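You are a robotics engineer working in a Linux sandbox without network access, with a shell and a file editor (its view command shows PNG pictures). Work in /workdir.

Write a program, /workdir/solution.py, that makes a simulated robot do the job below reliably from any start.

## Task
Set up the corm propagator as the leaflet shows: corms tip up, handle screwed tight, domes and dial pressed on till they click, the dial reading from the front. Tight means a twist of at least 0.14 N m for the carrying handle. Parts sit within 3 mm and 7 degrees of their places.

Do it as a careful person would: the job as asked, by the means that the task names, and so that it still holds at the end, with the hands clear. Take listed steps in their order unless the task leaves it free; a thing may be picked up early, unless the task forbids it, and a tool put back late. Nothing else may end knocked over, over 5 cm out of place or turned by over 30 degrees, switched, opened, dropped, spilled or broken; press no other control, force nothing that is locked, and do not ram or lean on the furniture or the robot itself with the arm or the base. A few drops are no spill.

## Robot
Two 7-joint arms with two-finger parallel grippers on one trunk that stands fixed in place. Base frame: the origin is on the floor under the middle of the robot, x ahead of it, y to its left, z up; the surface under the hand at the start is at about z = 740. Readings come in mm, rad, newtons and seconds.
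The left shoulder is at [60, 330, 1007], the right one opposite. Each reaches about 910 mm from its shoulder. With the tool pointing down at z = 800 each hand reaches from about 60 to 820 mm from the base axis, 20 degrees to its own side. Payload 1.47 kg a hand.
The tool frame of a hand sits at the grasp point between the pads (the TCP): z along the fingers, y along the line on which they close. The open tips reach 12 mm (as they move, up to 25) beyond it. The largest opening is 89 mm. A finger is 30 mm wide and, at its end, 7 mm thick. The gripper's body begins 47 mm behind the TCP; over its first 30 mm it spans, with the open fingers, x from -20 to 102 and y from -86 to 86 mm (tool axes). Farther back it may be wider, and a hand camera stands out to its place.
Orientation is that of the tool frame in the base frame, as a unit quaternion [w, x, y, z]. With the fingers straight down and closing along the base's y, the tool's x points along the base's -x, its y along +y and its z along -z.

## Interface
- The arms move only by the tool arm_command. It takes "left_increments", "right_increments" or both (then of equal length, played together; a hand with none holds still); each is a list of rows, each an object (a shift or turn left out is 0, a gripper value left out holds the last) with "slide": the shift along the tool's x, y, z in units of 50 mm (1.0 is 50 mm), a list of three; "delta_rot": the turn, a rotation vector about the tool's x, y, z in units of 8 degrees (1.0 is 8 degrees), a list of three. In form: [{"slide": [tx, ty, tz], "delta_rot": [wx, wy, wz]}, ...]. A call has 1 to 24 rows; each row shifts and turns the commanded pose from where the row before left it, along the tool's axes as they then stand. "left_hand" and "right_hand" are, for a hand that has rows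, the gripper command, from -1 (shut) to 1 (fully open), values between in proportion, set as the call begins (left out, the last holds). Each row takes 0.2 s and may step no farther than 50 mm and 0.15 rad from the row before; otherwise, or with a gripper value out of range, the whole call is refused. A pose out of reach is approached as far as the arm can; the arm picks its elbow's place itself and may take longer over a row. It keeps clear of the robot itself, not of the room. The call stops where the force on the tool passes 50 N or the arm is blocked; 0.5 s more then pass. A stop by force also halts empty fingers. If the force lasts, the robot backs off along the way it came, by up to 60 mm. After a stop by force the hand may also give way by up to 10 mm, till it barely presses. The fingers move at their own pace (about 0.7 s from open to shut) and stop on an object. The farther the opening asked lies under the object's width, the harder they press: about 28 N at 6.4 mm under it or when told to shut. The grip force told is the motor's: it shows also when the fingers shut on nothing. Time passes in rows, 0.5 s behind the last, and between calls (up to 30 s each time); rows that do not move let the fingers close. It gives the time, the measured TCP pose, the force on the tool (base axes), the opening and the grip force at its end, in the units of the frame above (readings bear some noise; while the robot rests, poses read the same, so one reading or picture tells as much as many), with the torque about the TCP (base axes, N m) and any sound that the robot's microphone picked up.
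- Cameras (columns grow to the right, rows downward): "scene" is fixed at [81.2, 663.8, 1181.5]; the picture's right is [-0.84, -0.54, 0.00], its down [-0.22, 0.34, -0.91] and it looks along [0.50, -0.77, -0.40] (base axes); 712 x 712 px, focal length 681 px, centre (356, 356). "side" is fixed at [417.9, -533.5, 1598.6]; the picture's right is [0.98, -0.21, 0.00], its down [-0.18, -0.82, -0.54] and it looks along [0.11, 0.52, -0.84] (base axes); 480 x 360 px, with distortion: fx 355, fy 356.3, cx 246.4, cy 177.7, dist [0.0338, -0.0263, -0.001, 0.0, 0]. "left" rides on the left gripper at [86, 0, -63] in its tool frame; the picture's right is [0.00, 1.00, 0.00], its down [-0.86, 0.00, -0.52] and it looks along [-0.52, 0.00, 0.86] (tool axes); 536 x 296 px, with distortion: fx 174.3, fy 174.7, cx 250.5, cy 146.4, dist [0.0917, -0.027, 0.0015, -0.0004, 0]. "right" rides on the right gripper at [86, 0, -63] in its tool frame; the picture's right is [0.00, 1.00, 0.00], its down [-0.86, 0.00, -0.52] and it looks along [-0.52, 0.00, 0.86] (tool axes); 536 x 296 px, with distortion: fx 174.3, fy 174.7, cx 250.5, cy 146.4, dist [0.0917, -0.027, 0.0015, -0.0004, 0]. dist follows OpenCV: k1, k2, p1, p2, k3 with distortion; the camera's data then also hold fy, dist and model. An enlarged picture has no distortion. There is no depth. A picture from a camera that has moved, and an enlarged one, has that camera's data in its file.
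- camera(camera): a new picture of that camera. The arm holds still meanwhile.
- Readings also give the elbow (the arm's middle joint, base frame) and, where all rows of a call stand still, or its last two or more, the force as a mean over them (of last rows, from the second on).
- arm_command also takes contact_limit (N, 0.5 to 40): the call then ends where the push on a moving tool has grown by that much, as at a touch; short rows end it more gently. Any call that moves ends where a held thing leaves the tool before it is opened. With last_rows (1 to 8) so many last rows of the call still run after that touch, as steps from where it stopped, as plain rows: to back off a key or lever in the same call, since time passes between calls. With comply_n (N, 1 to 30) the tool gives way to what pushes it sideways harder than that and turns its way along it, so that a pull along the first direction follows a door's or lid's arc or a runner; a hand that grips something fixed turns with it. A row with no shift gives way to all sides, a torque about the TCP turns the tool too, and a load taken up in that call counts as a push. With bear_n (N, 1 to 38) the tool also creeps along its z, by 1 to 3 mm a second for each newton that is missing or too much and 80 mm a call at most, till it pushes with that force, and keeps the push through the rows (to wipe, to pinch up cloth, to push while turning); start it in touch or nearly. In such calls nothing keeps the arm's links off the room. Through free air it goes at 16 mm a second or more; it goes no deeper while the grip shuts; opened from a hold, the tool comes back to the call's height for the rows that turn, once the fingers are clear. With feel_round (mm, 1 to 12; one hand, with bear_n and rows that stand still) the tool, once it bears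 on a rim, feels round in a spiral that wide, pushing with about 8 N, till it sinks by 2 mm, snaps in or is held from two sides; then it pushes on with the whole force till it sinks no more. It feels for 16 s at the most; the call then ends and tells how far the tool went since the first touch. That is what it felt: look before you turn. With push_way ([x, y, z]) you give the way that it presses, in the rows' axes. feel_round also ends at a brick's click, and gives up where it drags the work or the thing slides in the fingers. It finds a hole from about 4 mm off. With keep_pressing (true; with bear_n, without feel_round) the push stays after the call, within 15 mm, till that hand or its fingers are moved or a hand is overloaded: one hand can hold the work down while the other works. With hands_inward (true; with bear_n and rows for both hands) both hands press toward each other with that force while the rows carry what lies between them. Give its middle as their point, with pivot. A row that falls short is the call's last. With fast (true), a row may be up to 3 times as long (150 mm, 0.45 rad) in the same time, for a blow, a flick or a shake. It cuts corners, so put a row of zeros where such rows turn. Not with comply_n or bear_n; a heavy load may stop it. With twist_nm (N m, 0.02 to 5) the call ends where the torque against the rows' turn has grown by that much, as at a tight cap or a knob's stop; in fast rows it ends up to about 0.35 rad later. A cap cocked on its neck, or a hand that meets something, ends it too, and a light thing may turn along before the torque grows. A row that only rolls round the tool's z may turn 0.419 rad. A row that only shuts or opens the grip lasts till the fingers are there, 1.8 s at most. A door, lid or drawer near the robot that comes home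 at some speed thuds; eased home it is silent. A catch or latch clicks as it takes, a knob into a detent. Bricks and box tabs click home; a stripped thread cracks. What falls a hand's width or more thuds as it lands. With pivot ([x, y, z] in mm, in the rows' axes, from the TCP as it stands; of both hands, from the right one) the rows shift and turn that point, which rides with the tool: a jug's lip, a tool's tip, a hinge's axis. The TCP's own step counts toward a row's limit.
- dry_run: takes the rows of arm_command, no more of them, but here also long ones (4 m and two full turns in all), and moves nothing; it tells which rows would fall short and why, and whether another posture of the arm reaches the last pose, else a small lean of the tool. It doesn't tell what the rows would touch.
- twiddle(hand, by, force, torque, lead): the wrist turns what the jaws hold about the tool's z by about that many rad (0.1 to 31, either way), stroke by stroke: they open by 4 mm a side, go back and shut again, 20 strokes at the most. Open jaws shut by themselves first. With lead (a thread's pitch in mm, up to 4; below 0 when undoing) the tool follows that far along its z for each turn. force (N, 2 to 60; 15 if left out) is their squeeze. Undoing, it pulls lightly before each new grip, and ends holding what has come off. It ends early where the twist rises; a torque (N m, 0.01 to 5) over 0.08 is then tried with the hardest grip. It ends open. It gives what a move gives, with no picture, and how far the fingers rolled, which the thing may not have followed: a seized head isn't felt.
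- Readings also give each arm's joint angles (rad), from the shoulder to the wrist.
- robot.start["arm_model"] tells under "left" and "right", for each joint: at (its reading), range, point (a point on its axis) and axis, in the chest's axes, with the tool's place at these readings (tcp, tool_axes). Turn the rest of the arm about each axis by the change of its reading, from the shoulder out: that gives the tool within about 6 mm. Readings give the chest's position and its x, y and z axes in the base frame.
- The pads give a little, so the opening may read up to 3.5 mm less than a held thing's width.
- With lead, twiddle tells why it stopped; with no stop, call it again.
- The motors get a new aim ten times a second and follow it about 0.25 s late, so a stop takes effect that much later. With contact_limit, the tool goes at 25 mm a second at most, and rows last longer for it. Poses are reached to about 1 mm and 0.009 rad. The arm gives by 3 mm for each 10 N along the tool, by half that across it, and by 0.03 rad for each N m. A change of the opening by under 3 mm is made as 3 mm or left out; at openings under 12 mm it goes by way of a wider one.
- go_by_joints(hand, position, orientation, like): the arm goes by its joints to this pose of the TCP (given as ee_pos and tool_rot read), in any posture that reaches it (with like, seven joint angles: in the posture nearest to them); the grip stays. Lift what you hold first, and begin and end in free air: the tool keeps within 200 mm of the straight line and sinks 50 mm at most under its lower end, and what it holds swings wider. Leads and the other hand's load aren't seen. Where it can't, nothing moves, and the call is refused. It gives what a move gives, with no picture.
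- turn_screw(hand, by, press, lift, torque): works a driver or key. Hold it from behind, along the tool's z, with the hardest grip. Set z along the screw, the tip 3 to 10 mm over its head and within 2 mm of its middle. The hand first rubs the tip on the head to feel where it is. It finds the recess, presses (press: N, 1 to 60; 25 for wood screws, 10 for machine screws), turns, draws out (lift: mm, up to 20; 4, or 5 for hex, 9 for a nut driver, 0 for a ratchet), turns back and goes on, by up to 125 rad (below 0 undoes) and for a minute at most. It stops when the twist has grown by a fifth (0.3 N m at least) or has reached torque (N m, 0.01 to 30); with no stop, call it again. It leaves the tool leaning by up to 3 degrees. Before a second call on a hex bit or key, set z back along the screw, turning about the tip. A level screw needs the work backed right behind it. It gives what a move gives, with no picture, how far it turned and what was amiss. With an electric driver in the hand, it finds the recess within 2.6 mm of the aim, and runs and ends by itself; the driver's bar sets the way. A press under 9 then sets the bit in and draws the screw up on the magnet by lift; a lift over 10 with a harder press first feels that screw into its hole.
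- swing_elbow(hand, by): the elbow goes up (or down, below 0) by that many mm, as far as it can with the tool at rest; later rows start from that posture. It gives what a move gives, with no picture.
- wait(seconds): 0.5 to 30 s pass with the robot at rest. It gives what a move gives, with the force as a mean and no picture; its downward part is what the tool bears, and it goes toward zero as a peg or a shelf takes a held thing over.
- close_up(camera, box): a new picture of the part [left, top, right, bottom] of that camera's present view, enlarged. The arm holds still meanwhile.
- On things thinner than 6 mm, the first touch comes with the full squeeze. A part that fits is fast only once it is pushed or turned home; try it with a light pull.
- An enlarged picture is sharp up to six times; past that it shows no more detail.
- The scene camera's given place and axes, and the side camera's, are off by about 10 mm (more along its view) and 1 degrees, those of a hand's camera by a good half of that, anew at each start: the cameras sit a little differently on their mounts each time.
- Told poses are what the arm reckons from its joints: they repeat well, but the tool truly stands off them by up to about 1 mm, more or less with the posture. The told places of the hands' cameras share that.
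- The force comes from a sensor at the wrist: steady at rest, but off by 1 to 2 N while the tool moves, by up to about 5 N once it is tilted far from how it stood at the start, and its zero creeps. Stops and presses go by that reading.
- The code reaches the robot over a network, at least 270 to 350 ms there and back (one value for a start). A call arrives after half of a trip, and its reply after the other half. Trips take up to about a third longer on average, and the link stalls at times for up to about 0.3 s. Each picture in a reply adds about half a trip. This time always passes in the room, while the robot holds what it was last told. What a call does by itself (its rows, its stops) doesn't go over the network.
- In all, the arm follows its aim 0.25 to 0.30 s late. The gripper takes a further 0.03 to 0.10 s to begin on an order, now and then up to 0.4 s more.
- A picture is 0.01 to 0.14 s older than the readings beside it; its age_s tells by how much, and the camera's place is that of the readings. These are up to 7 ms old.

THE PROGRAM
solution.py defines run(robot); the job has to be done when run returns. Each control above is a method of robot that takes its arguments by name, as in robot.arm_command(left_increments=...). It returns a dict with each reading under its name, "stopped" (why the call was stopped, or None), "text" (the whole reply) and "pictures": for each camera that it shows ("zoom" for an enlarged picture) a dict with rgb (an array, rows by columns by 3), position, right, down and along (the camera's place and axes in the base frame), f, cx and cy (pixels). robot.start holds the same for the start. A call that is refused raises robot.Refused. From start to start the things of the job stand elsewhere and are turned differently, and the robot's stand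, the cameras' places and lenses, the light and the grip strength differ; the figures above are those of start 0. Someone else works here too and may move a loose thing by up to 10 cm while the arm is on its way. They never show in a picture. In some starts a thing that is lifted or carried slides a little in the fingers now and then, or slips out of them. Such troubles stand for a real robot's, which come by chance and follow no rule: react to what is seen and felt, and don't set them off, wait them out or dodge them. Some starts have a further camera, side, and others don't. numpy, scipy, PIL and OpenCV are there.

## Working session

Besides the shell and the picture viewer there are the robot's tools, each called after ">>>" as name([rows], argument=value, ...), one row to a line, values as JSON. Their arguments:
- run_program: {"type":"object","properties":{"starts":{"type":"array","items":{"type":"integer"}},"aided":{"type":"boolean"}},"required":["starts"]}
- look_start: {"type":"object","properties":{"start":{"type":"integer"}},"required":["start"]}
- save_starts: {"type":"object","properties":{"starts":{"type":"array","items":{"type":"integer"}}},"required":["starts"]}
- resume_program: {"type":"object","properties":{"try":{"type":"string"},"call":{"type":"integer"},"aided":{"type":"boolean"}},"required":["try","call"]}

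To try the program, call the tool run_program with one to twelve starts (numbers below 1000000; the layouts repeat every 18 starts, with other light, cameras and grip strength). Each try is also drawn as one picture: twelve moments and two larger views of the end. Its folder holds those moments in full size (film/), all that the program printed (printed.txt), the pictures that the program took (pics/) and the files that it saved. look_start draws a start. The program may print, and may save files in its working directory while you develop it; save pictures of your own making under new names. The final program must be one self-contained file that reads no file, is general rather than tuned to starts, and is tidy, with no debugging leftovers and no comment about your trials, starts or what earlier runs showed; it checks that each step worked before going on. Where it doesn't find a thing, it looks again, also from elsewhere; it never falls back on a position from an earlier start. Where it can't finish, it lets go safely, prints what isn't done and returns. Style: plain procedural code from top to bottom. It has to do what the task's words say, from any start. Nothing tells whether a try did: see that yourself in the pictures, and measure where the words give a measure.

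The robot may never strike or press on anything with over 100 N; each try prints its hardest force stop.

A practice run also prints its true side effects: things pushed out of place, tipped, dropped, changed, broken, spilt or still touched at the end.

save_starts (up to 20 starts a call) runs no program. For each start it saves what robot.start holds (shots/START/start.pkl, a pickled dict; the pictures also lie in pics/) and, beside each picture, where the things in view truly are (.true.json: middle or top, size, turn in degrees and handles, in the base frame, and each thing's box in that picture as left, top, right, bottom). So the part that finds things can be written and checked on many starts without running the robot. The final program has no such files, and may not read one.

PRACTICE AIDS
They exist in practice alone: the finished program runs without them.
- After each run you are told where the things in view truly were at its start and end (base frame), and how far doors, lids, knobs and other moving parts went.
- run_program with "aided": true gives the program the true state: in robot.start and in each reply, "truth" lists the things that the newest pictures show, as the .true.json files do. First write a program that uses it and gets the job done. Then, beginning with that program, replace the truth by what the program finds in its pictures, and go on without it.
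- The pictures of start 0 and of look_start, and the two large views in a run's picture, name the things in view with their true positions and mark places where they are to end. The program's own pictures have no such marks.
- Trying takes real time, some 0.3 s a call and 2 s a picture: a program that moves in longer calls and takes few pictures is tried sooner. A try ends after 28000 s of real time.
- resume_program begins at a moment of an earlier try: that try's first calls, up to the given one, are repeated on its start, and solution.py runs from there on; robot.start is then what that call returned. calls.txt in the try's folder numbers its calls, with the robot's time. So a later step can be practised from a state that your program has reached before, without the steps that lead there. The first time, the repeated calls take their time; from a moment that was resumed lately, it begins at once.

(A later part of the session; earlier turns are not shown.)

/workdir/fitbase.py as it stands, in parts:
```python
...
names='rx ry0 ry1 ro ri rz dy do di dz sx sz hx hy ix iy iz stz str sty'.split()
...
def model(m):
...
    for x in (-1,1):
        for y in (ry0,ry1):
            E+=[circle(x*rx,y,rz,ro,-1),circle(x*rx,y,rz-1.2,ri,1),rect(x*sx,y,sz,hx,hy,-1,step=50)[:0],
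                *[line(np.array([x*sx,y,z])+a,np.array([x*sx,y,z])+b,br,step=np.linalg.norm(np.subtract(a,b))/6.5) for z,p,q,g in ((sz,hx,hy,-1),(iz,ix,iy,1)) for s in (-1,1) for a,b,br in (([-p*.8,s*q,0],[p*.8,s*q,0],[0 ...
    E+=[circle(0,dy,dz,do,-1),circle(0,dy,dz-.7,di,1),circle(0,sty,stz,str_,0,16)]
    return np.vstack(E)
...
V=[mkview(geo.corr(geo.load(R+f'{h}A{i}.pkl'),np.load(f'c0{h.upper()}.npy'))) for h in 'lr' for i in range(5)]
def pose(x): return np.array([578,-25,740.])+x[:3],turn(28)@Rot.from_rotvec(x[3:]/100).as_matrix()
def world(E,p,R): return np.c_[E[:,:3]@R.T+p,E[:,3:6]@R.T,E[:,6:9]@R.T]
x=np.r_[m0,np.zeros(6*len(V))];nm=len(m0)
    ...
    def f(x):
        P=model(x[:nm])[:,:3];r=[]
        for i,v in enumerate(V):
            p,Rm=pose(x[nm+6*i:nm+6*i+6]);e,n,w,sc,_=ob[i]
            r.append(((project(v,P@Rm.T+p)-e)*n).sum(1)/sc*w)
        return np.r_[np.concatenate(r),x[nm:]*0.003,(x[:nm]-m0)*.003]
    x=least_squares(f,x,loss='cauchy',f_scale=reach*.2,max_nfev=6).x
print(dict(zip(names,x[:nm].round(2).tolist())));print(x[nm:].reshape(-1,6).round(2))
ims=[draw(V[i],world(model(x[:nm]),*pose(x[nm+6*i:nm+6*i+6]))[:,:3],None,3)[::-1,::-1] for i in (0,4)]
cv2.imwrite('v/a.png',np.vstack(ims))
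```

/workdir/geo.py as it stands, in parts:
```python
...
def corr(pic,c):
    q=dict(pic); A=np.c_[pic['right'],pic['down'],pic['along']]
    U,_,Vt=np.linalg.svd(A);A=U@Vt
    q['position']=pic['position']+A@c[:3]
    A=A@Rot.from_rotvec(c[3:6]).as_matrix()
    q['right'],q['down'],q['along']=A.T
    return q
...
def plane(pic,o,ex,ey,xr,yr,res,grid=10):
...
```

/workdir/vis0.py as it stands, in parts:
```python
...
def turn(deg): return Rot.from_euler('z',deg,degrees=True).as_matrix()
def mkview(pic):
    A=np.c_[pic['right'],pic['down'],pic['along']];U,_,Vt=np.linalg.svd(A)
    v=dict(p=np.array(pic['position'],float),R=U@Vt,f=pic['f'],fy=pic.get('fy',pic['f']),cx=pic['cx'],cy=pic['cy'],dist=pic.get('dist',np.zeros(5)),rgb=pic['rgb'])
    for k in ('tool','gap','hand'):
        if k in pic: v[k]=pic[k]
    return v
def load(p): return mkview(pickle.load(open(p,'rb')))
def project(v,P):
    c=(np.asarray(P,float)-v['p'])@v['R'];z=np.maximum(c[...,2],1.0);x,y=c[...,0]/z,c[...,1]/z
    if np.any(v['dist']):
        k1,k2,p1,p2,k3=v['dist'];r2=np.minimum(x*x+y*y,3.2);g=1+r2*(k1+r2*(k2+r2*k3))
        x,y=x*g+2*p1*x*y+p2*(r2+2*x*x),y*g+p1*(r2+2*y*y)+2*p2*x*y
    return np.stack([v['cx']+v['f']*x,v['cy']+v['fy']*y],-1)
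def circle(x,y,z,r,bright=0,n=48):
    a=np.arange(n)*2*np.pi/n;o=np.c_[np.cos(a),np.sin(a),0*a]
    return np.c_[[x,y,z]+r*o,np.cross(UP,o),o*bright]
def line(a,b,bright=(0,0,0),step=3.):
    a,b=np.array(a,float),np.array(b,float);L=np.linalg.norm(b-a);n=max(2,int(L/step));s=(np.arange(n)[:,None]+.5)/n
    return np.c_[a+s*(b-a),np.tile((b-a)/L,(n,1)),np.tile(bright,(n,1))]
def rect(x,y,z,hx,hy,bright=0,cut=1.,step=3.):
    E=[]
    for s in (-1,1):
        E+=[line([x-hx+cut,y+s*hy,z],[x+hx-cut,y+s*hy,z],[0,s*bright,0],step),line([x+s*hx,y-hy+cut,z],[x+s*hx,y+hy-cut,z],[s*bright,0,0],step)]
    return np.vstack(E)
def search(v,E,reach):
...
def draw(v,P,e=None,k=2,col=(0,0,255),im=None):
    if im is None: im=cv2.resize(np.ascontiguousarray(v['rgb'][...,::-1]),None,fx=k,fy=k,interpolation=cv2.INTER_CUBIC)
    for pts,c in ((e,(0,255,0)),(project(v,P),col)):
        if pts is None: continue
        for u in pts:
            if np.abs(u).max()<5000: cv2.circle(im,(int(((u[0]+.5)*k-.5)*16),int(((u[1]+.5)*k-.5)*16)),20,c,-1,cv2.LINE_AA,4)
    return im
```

View /workdir/v/a.png

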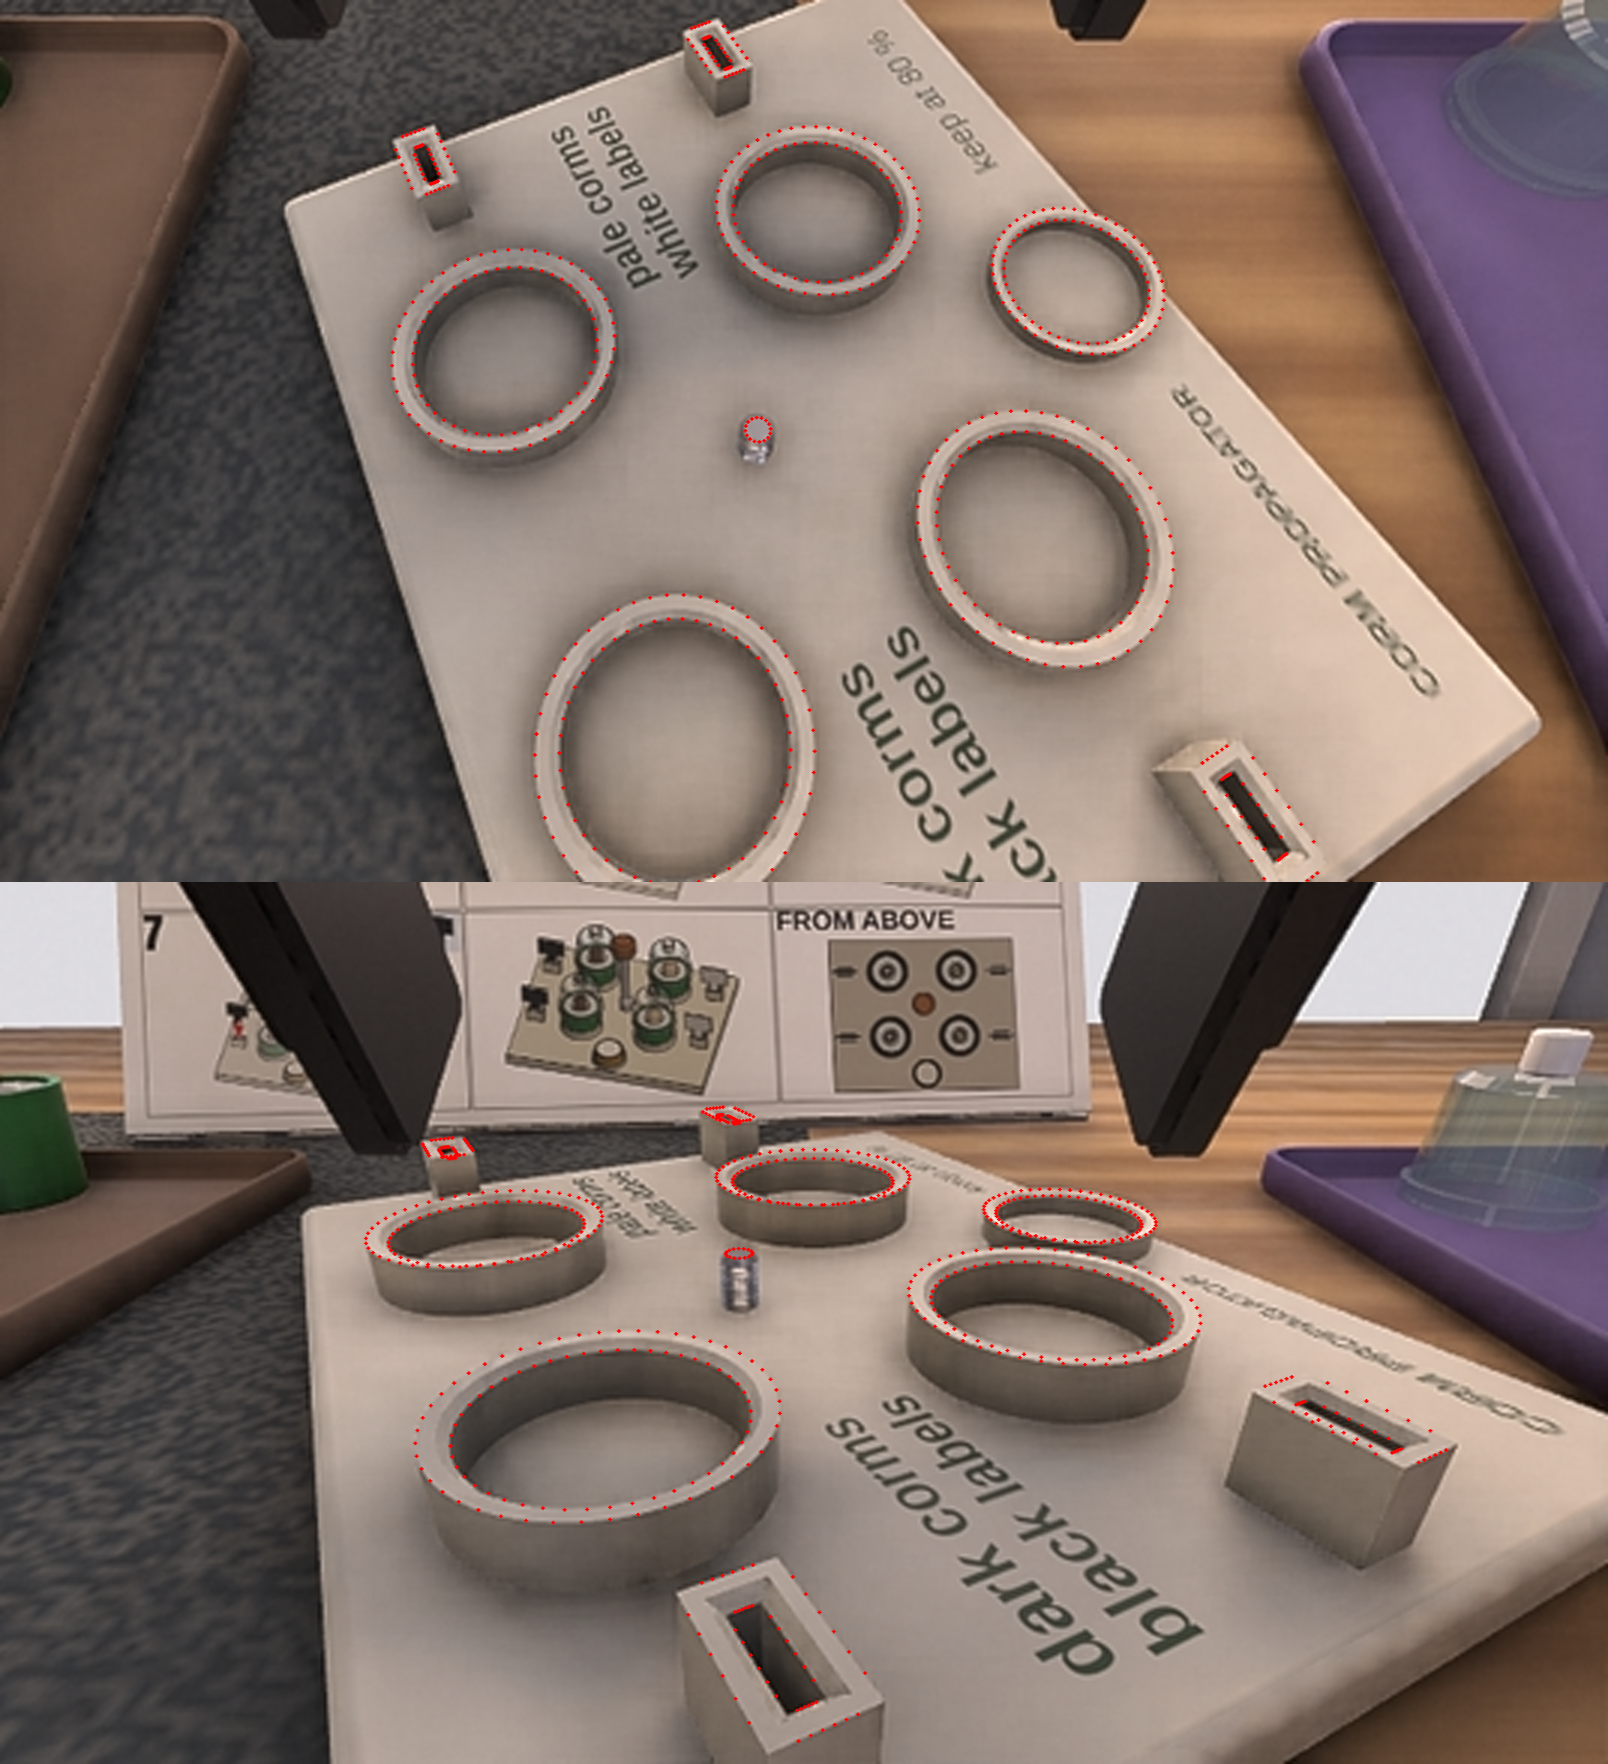

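```bash
cd /workdir; python3 - <<'E'
s=open('fitbase.py').read()
s=s.replace("    rx,ry0,ry1,ro,ri,rz,dy,do,di,dz,sx,sz,hx,hy,ix,iy,iz,stz,str_,sty=m;E=[]","    rx,ry0,ry1,ro,ri,rz,dy,do,di,dz,sx,sz,hx,hy,ix,iy,iz,stz,str_,sty=m;E=[];ry0=-30;ry1=58;rz=28")
s=s.replace("x[nm:]*0.03,(x[:nm]-m0)*.01,(x[5]-28)*5,(x[2]+x[1]-28)*5]","x[nm:]*0.003,(x[:nm]-m0)*.003]")
s=s.replace("m0=np.array([47,-30,58,26,22,28,-78,20.5,18,24,103,32,11,5,7,2,30,29,3,14.])","m0=np.array([47,-30,58,26.7,22.2,28,-80,21.5,18.2,23,104.7,33,10.8,5.5,6.8,2,31.5,29,3,14.])")
open('fitbase.py','w').write(s)
E
python3 fitbase.py
```

```text
{'rx': 47.14, 'ry0': -30.0, 'ry1': 58.0, 'ro': 26.77, 'ri': 22.29, 'rz': 28.0, 'dy': -80.34, 'do': 21.51, 'di': 18.28, 'dz': 22.83, 'sx': 106.01, 'sz': 33.34, 'hx': 11.76, 'hy': 5.89, 'ix': 7.88, 'iy': 1.96, 'iz': 31.98, 'stz': 28.96, 'str': 2.9, 'sty': 13.94}
[[ 3.750e+00  1.210e+00 -8.840e+00  1.000e-02 -2.600e-01 -5.900e-01]
 [ 2.720e+00  5.250e+00 -9.950e+00  5.000e-02 -3.500e-01 -6.200e-01]
 [-1.230e+00  4.260e+00 -9.900e+00  2.000e-02 -1.800e-01 -6.000e-01]
 [-8.200e-01 -4.300e-01 -1.092e+01  2.000e-01 -2.600e-01 -5.900e-01]
 [ 8.520e+00  1.980e+00 -3.350e+00 -1.200e-01  1.000e-02 -7.300e-01]
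 [ 1.890e+00  2.860e+00 -7.120e+00 -5.100e-01  2.410e+00 -3.700e-01]
 [ 1.150e+00 -9.600e-01 -8.180e+00 -1.940e+00  3.950e+00 -1.200e+00]
 [-8.200e-01 -3.000e-02 -7.870e+00 -5.670e+00  4.400e-01  2.700e-01]
 [-1.430e+00  7.260e+00 -1.204e+01  5.100e-01 -5.100e-01 -9.000e-02]
 [ 7.890e+00  4.220e+00 -4.140e+00 -2.000e-01 -1.000e-02 -4.000e-01]]
```

```bash
cd /workdir; python3 - <<'E'
s=open('fitbase.py').read()
s=s.replace("ry0=-30;ry1=58;rz=28","ry0=-42;ry1=42;rz=27")
s=s.replace("m0=np.array([47,-30,58,26.7,22.2,28,-80,21.5,18.2,23,104.7,33,10.8,5.5,6.8,2,31.5,29,3,14.])","m0=np.array([45,-42,42,25.5,21.3,27,-90,20.5,17.45,22,101.2,32,11.2,5.6,7.5,1.9,30.7,28,2.8,0.])")
s=s.replace("np.array([578,-25,740.])","np.array([571.4,-12.6,740.])")
s=s.replace("for i in (0,4)]","for i in (6,9)]")
s+='''
ims=[]
for i in (1,3):
    v=V[i];p,Rm=pose(x[nm+6*i:nm+6*i+6])
    pic=dict(position=v['p'],right=v['R'][:,0],down=v['R'][:,1],along=v['R'][:,2],f=v['f'],cx=v['cx'],cy=v['cy'],rgb=v['rgb'])
    ims.append(geo.plane(pic,p+15*Rm[:,2],Rm[:,0],Rm[:,1],(-135,135),(-125,100),0.33,10))
cv2.imwrite('v/b.png',np.hstack(ims))
'''
open('fitbase.py','w').write(s)
E
python3 fitbase.py
```

```text
{'rx': 44.98, 'ry0': -42.0, 'ry1': 42.0, 'ro': 25.55, 'ri': 21.25, 'rz': 27.0, 'dy': -90.05, 'do': 20.55, 'di': 17.42, 'dz': 22.01, 'sx': 100.05, 'sz': 32.18, 'hx': 10.26, 'hy': 5.61, 'ix': 6.49, 'iy': 1.86, 'iz': 30.66, 'stz': 27.93, 'str': 2.74, 'sty': -0.15}
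[[ 0.82  1.65  0.83 -0.04 -0.25 -0.62]
 [ 0.81  1.66  0.63  0.03 -0.35 -0.64]
 [ 0.74  1.56  0.62 -0.03 -0.21 -0.61]
 [ 1.05  1.98  0.65  0.16 -0.3  -0.6 ]
 [ 0.78  1.48  0.77 -0.11 -0.09 -0.7 ]
 [ 0.36  3.93 -0.41 -0.26 -0.57 -0.22]
 [ 0.47  4.28 -0.6  -0.03 -0.43 -0.13]
 [ 0.34  4.09 -0.67  0.39 -0.47 -0.16]
 [ 0.35  3.98 -0.8   0.49 -0.58 -0.1 ]
 [ 0.32  3.77 -0.16 -0.23 -0.21 -0.37]]
```

View /workdir/v/b.png

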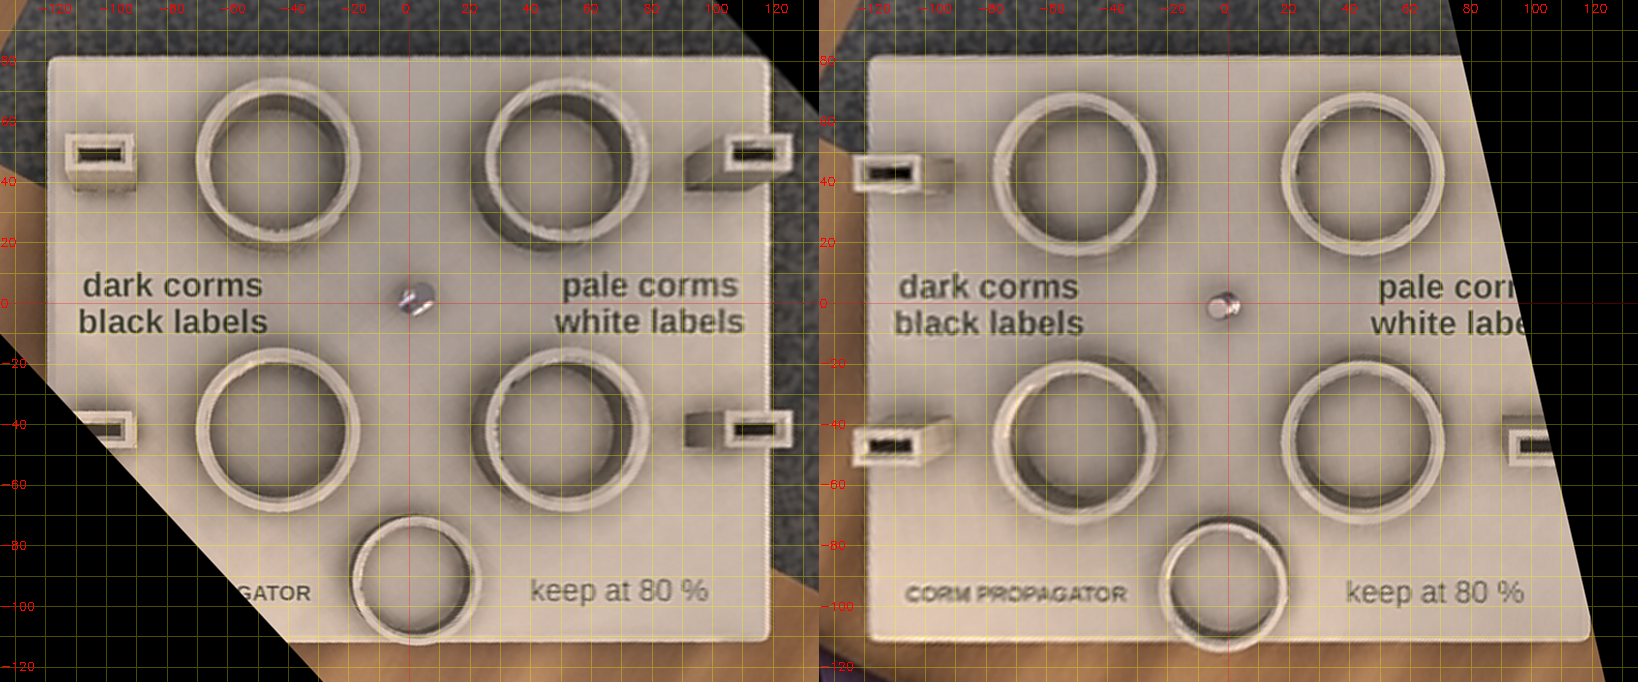

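```bash
cd /workdir; cat > fitfing.py <<'E'
from vis0 import *
from scipy.optimize import least_squares
import geo
def tipz(g): return 12+np.sqrt(55**2-(35.465-(88.8-g)/2)**2)-42.04
names='a t pa pz go'.split()
m0=np.array([16,7,16,1,0.])
def model(m,g):
    a,t,pa,pz,go=m;z=tipz(g);E=[];a=16
    for s in (-1,1):
        y=s*(g/2+go);yo=s*(g/2+t)
        E+=[line([a,yo,z-12],[a,yo,z-1],[0,s,0],1),line([a,s*(g/2+2.5),z],[a,s*(g/2+6),z],[0,0,1],.5),
            line([-12,y,z-pz],[12,y,z-pz],[0,0,1],2),line([-pa,y,z-25],[-pa,y,z-5],[-1,0,0],2)]
    return np.vstack(E)
def base():
    E=[]
    for x in (-1,1):
        for y in (-42,42): E+=[circle(x*45,y,27,25.5,-1),circle(x*45,y,25.8,21.25,1),rect(x*100,y,32.1,10.25,5.6,-1,step=2),rect(x*100,y,30.7,6.5,1.87,1,step=2)]
    return np.vstack(E+[circle(0,-90,22,20.5,-1),circle(0,-90,21.3,17.4,1)])
def world(E,p,R): return np.c_[E[:,:3]@R.T+p,E[:,3:6]@R.T,E[:,6:9]@R.T]
R='runs/006_start0/';ims=[]
for h in 'lr':
    c0=np.load(f'c0{h.upper()}.npy')
    raw=[geo.load(R+f'{h}F{i}.pkl') for i in range(4)]
    print([r['gap'] for r in raw])
    def views(c): return [mkview(geo.corr(r,c)) for r in raw]
    def bp(x): return np.array([572,-10,740.])+x[:3],turn(27.7+x[3])
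    x=np.r_[c0[:3],c0[3:]*100,m0,0,0,0,0]
    def cc(x): return np.r_[x[:3],x[3:6]/100]
    for reach in (5,3,2,1.5,1,.7,.7):
        V=views(cc(x))
        ob=[search(v,world(model(x[6:11],v['gap']),*v['tool']),reach) for v in V]
        ob2=search(V[0],world(base(),*bp(x[11:])),reach*1.3)
        def f(x):
            V=views(cc(x));r=[]
            for v,(e,n,w,sc,_) in zip(V,ob):
                r.append(((project(v,world(model(x[6:11],v['gap']),*v['tool'])[:,:3])-e)*n).sum(1)/sc*w)
            e,n,w,sc,_=ob2
            r.append(((project(V[0],world(base(),*bp(x[11:]))[:,:3])-e)*n).sum(1)/sc*w)
            return np.r_[np.concatenate(r),(x[6:11]-m0)*(.01 if reach<2.5 else 3)]
        s=least_squares(f,x,loss='cauchy',f_scale=reach*.2,max_nfev=8);x=s.x
    print(h,x[:3].round(2),np.degrees(x[3:6]/100).round(2),dict(zip(names,x[6:11].round(2).tolist())),x[11:].round(2),'ba',c0[:3].round(2),np.degrees(c0[3:]).round(2))
    V=views(cc(x))
    ims.append(np.vstack([draw(v,world(model(x[6:11],v['gap']),*v['tool'])[:,:3],None,1.5)[::-1,::-1] for v in V]))
cv2.imwrite('v/a.png',np.hstack(ims))
E
python3 fitfing.py
```

```text
[88.8, 88.8, 88.8, 29.6]
l [-2.36 -5.47 -2.74] [ 0.61  0.69 -0.29] {'a': 16.0, 't': 7.19, 'pa': 14.61, 'pz': -1.01, 'go': 0.16} [-1.19 -1.51 -2.02 -0.07] ba [-1.94 -3.2  -4.45] [ 0.56  0.75 -0.27]
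[88.8, 88.8, 88.8, 29.6]
r [-0.39 -5.28 -2.06] [ 0.54 -0.05 -0.17] {'a': 16.0, 't': 7.36, 'pa': 13.93, 'pz': -0.46, 'go': 0.03} [-1.52 -0.68 -0.88 -0.22] ba [ 0.23 -5.15 -1.85] [ 0.32  0.28 -0.43]
```

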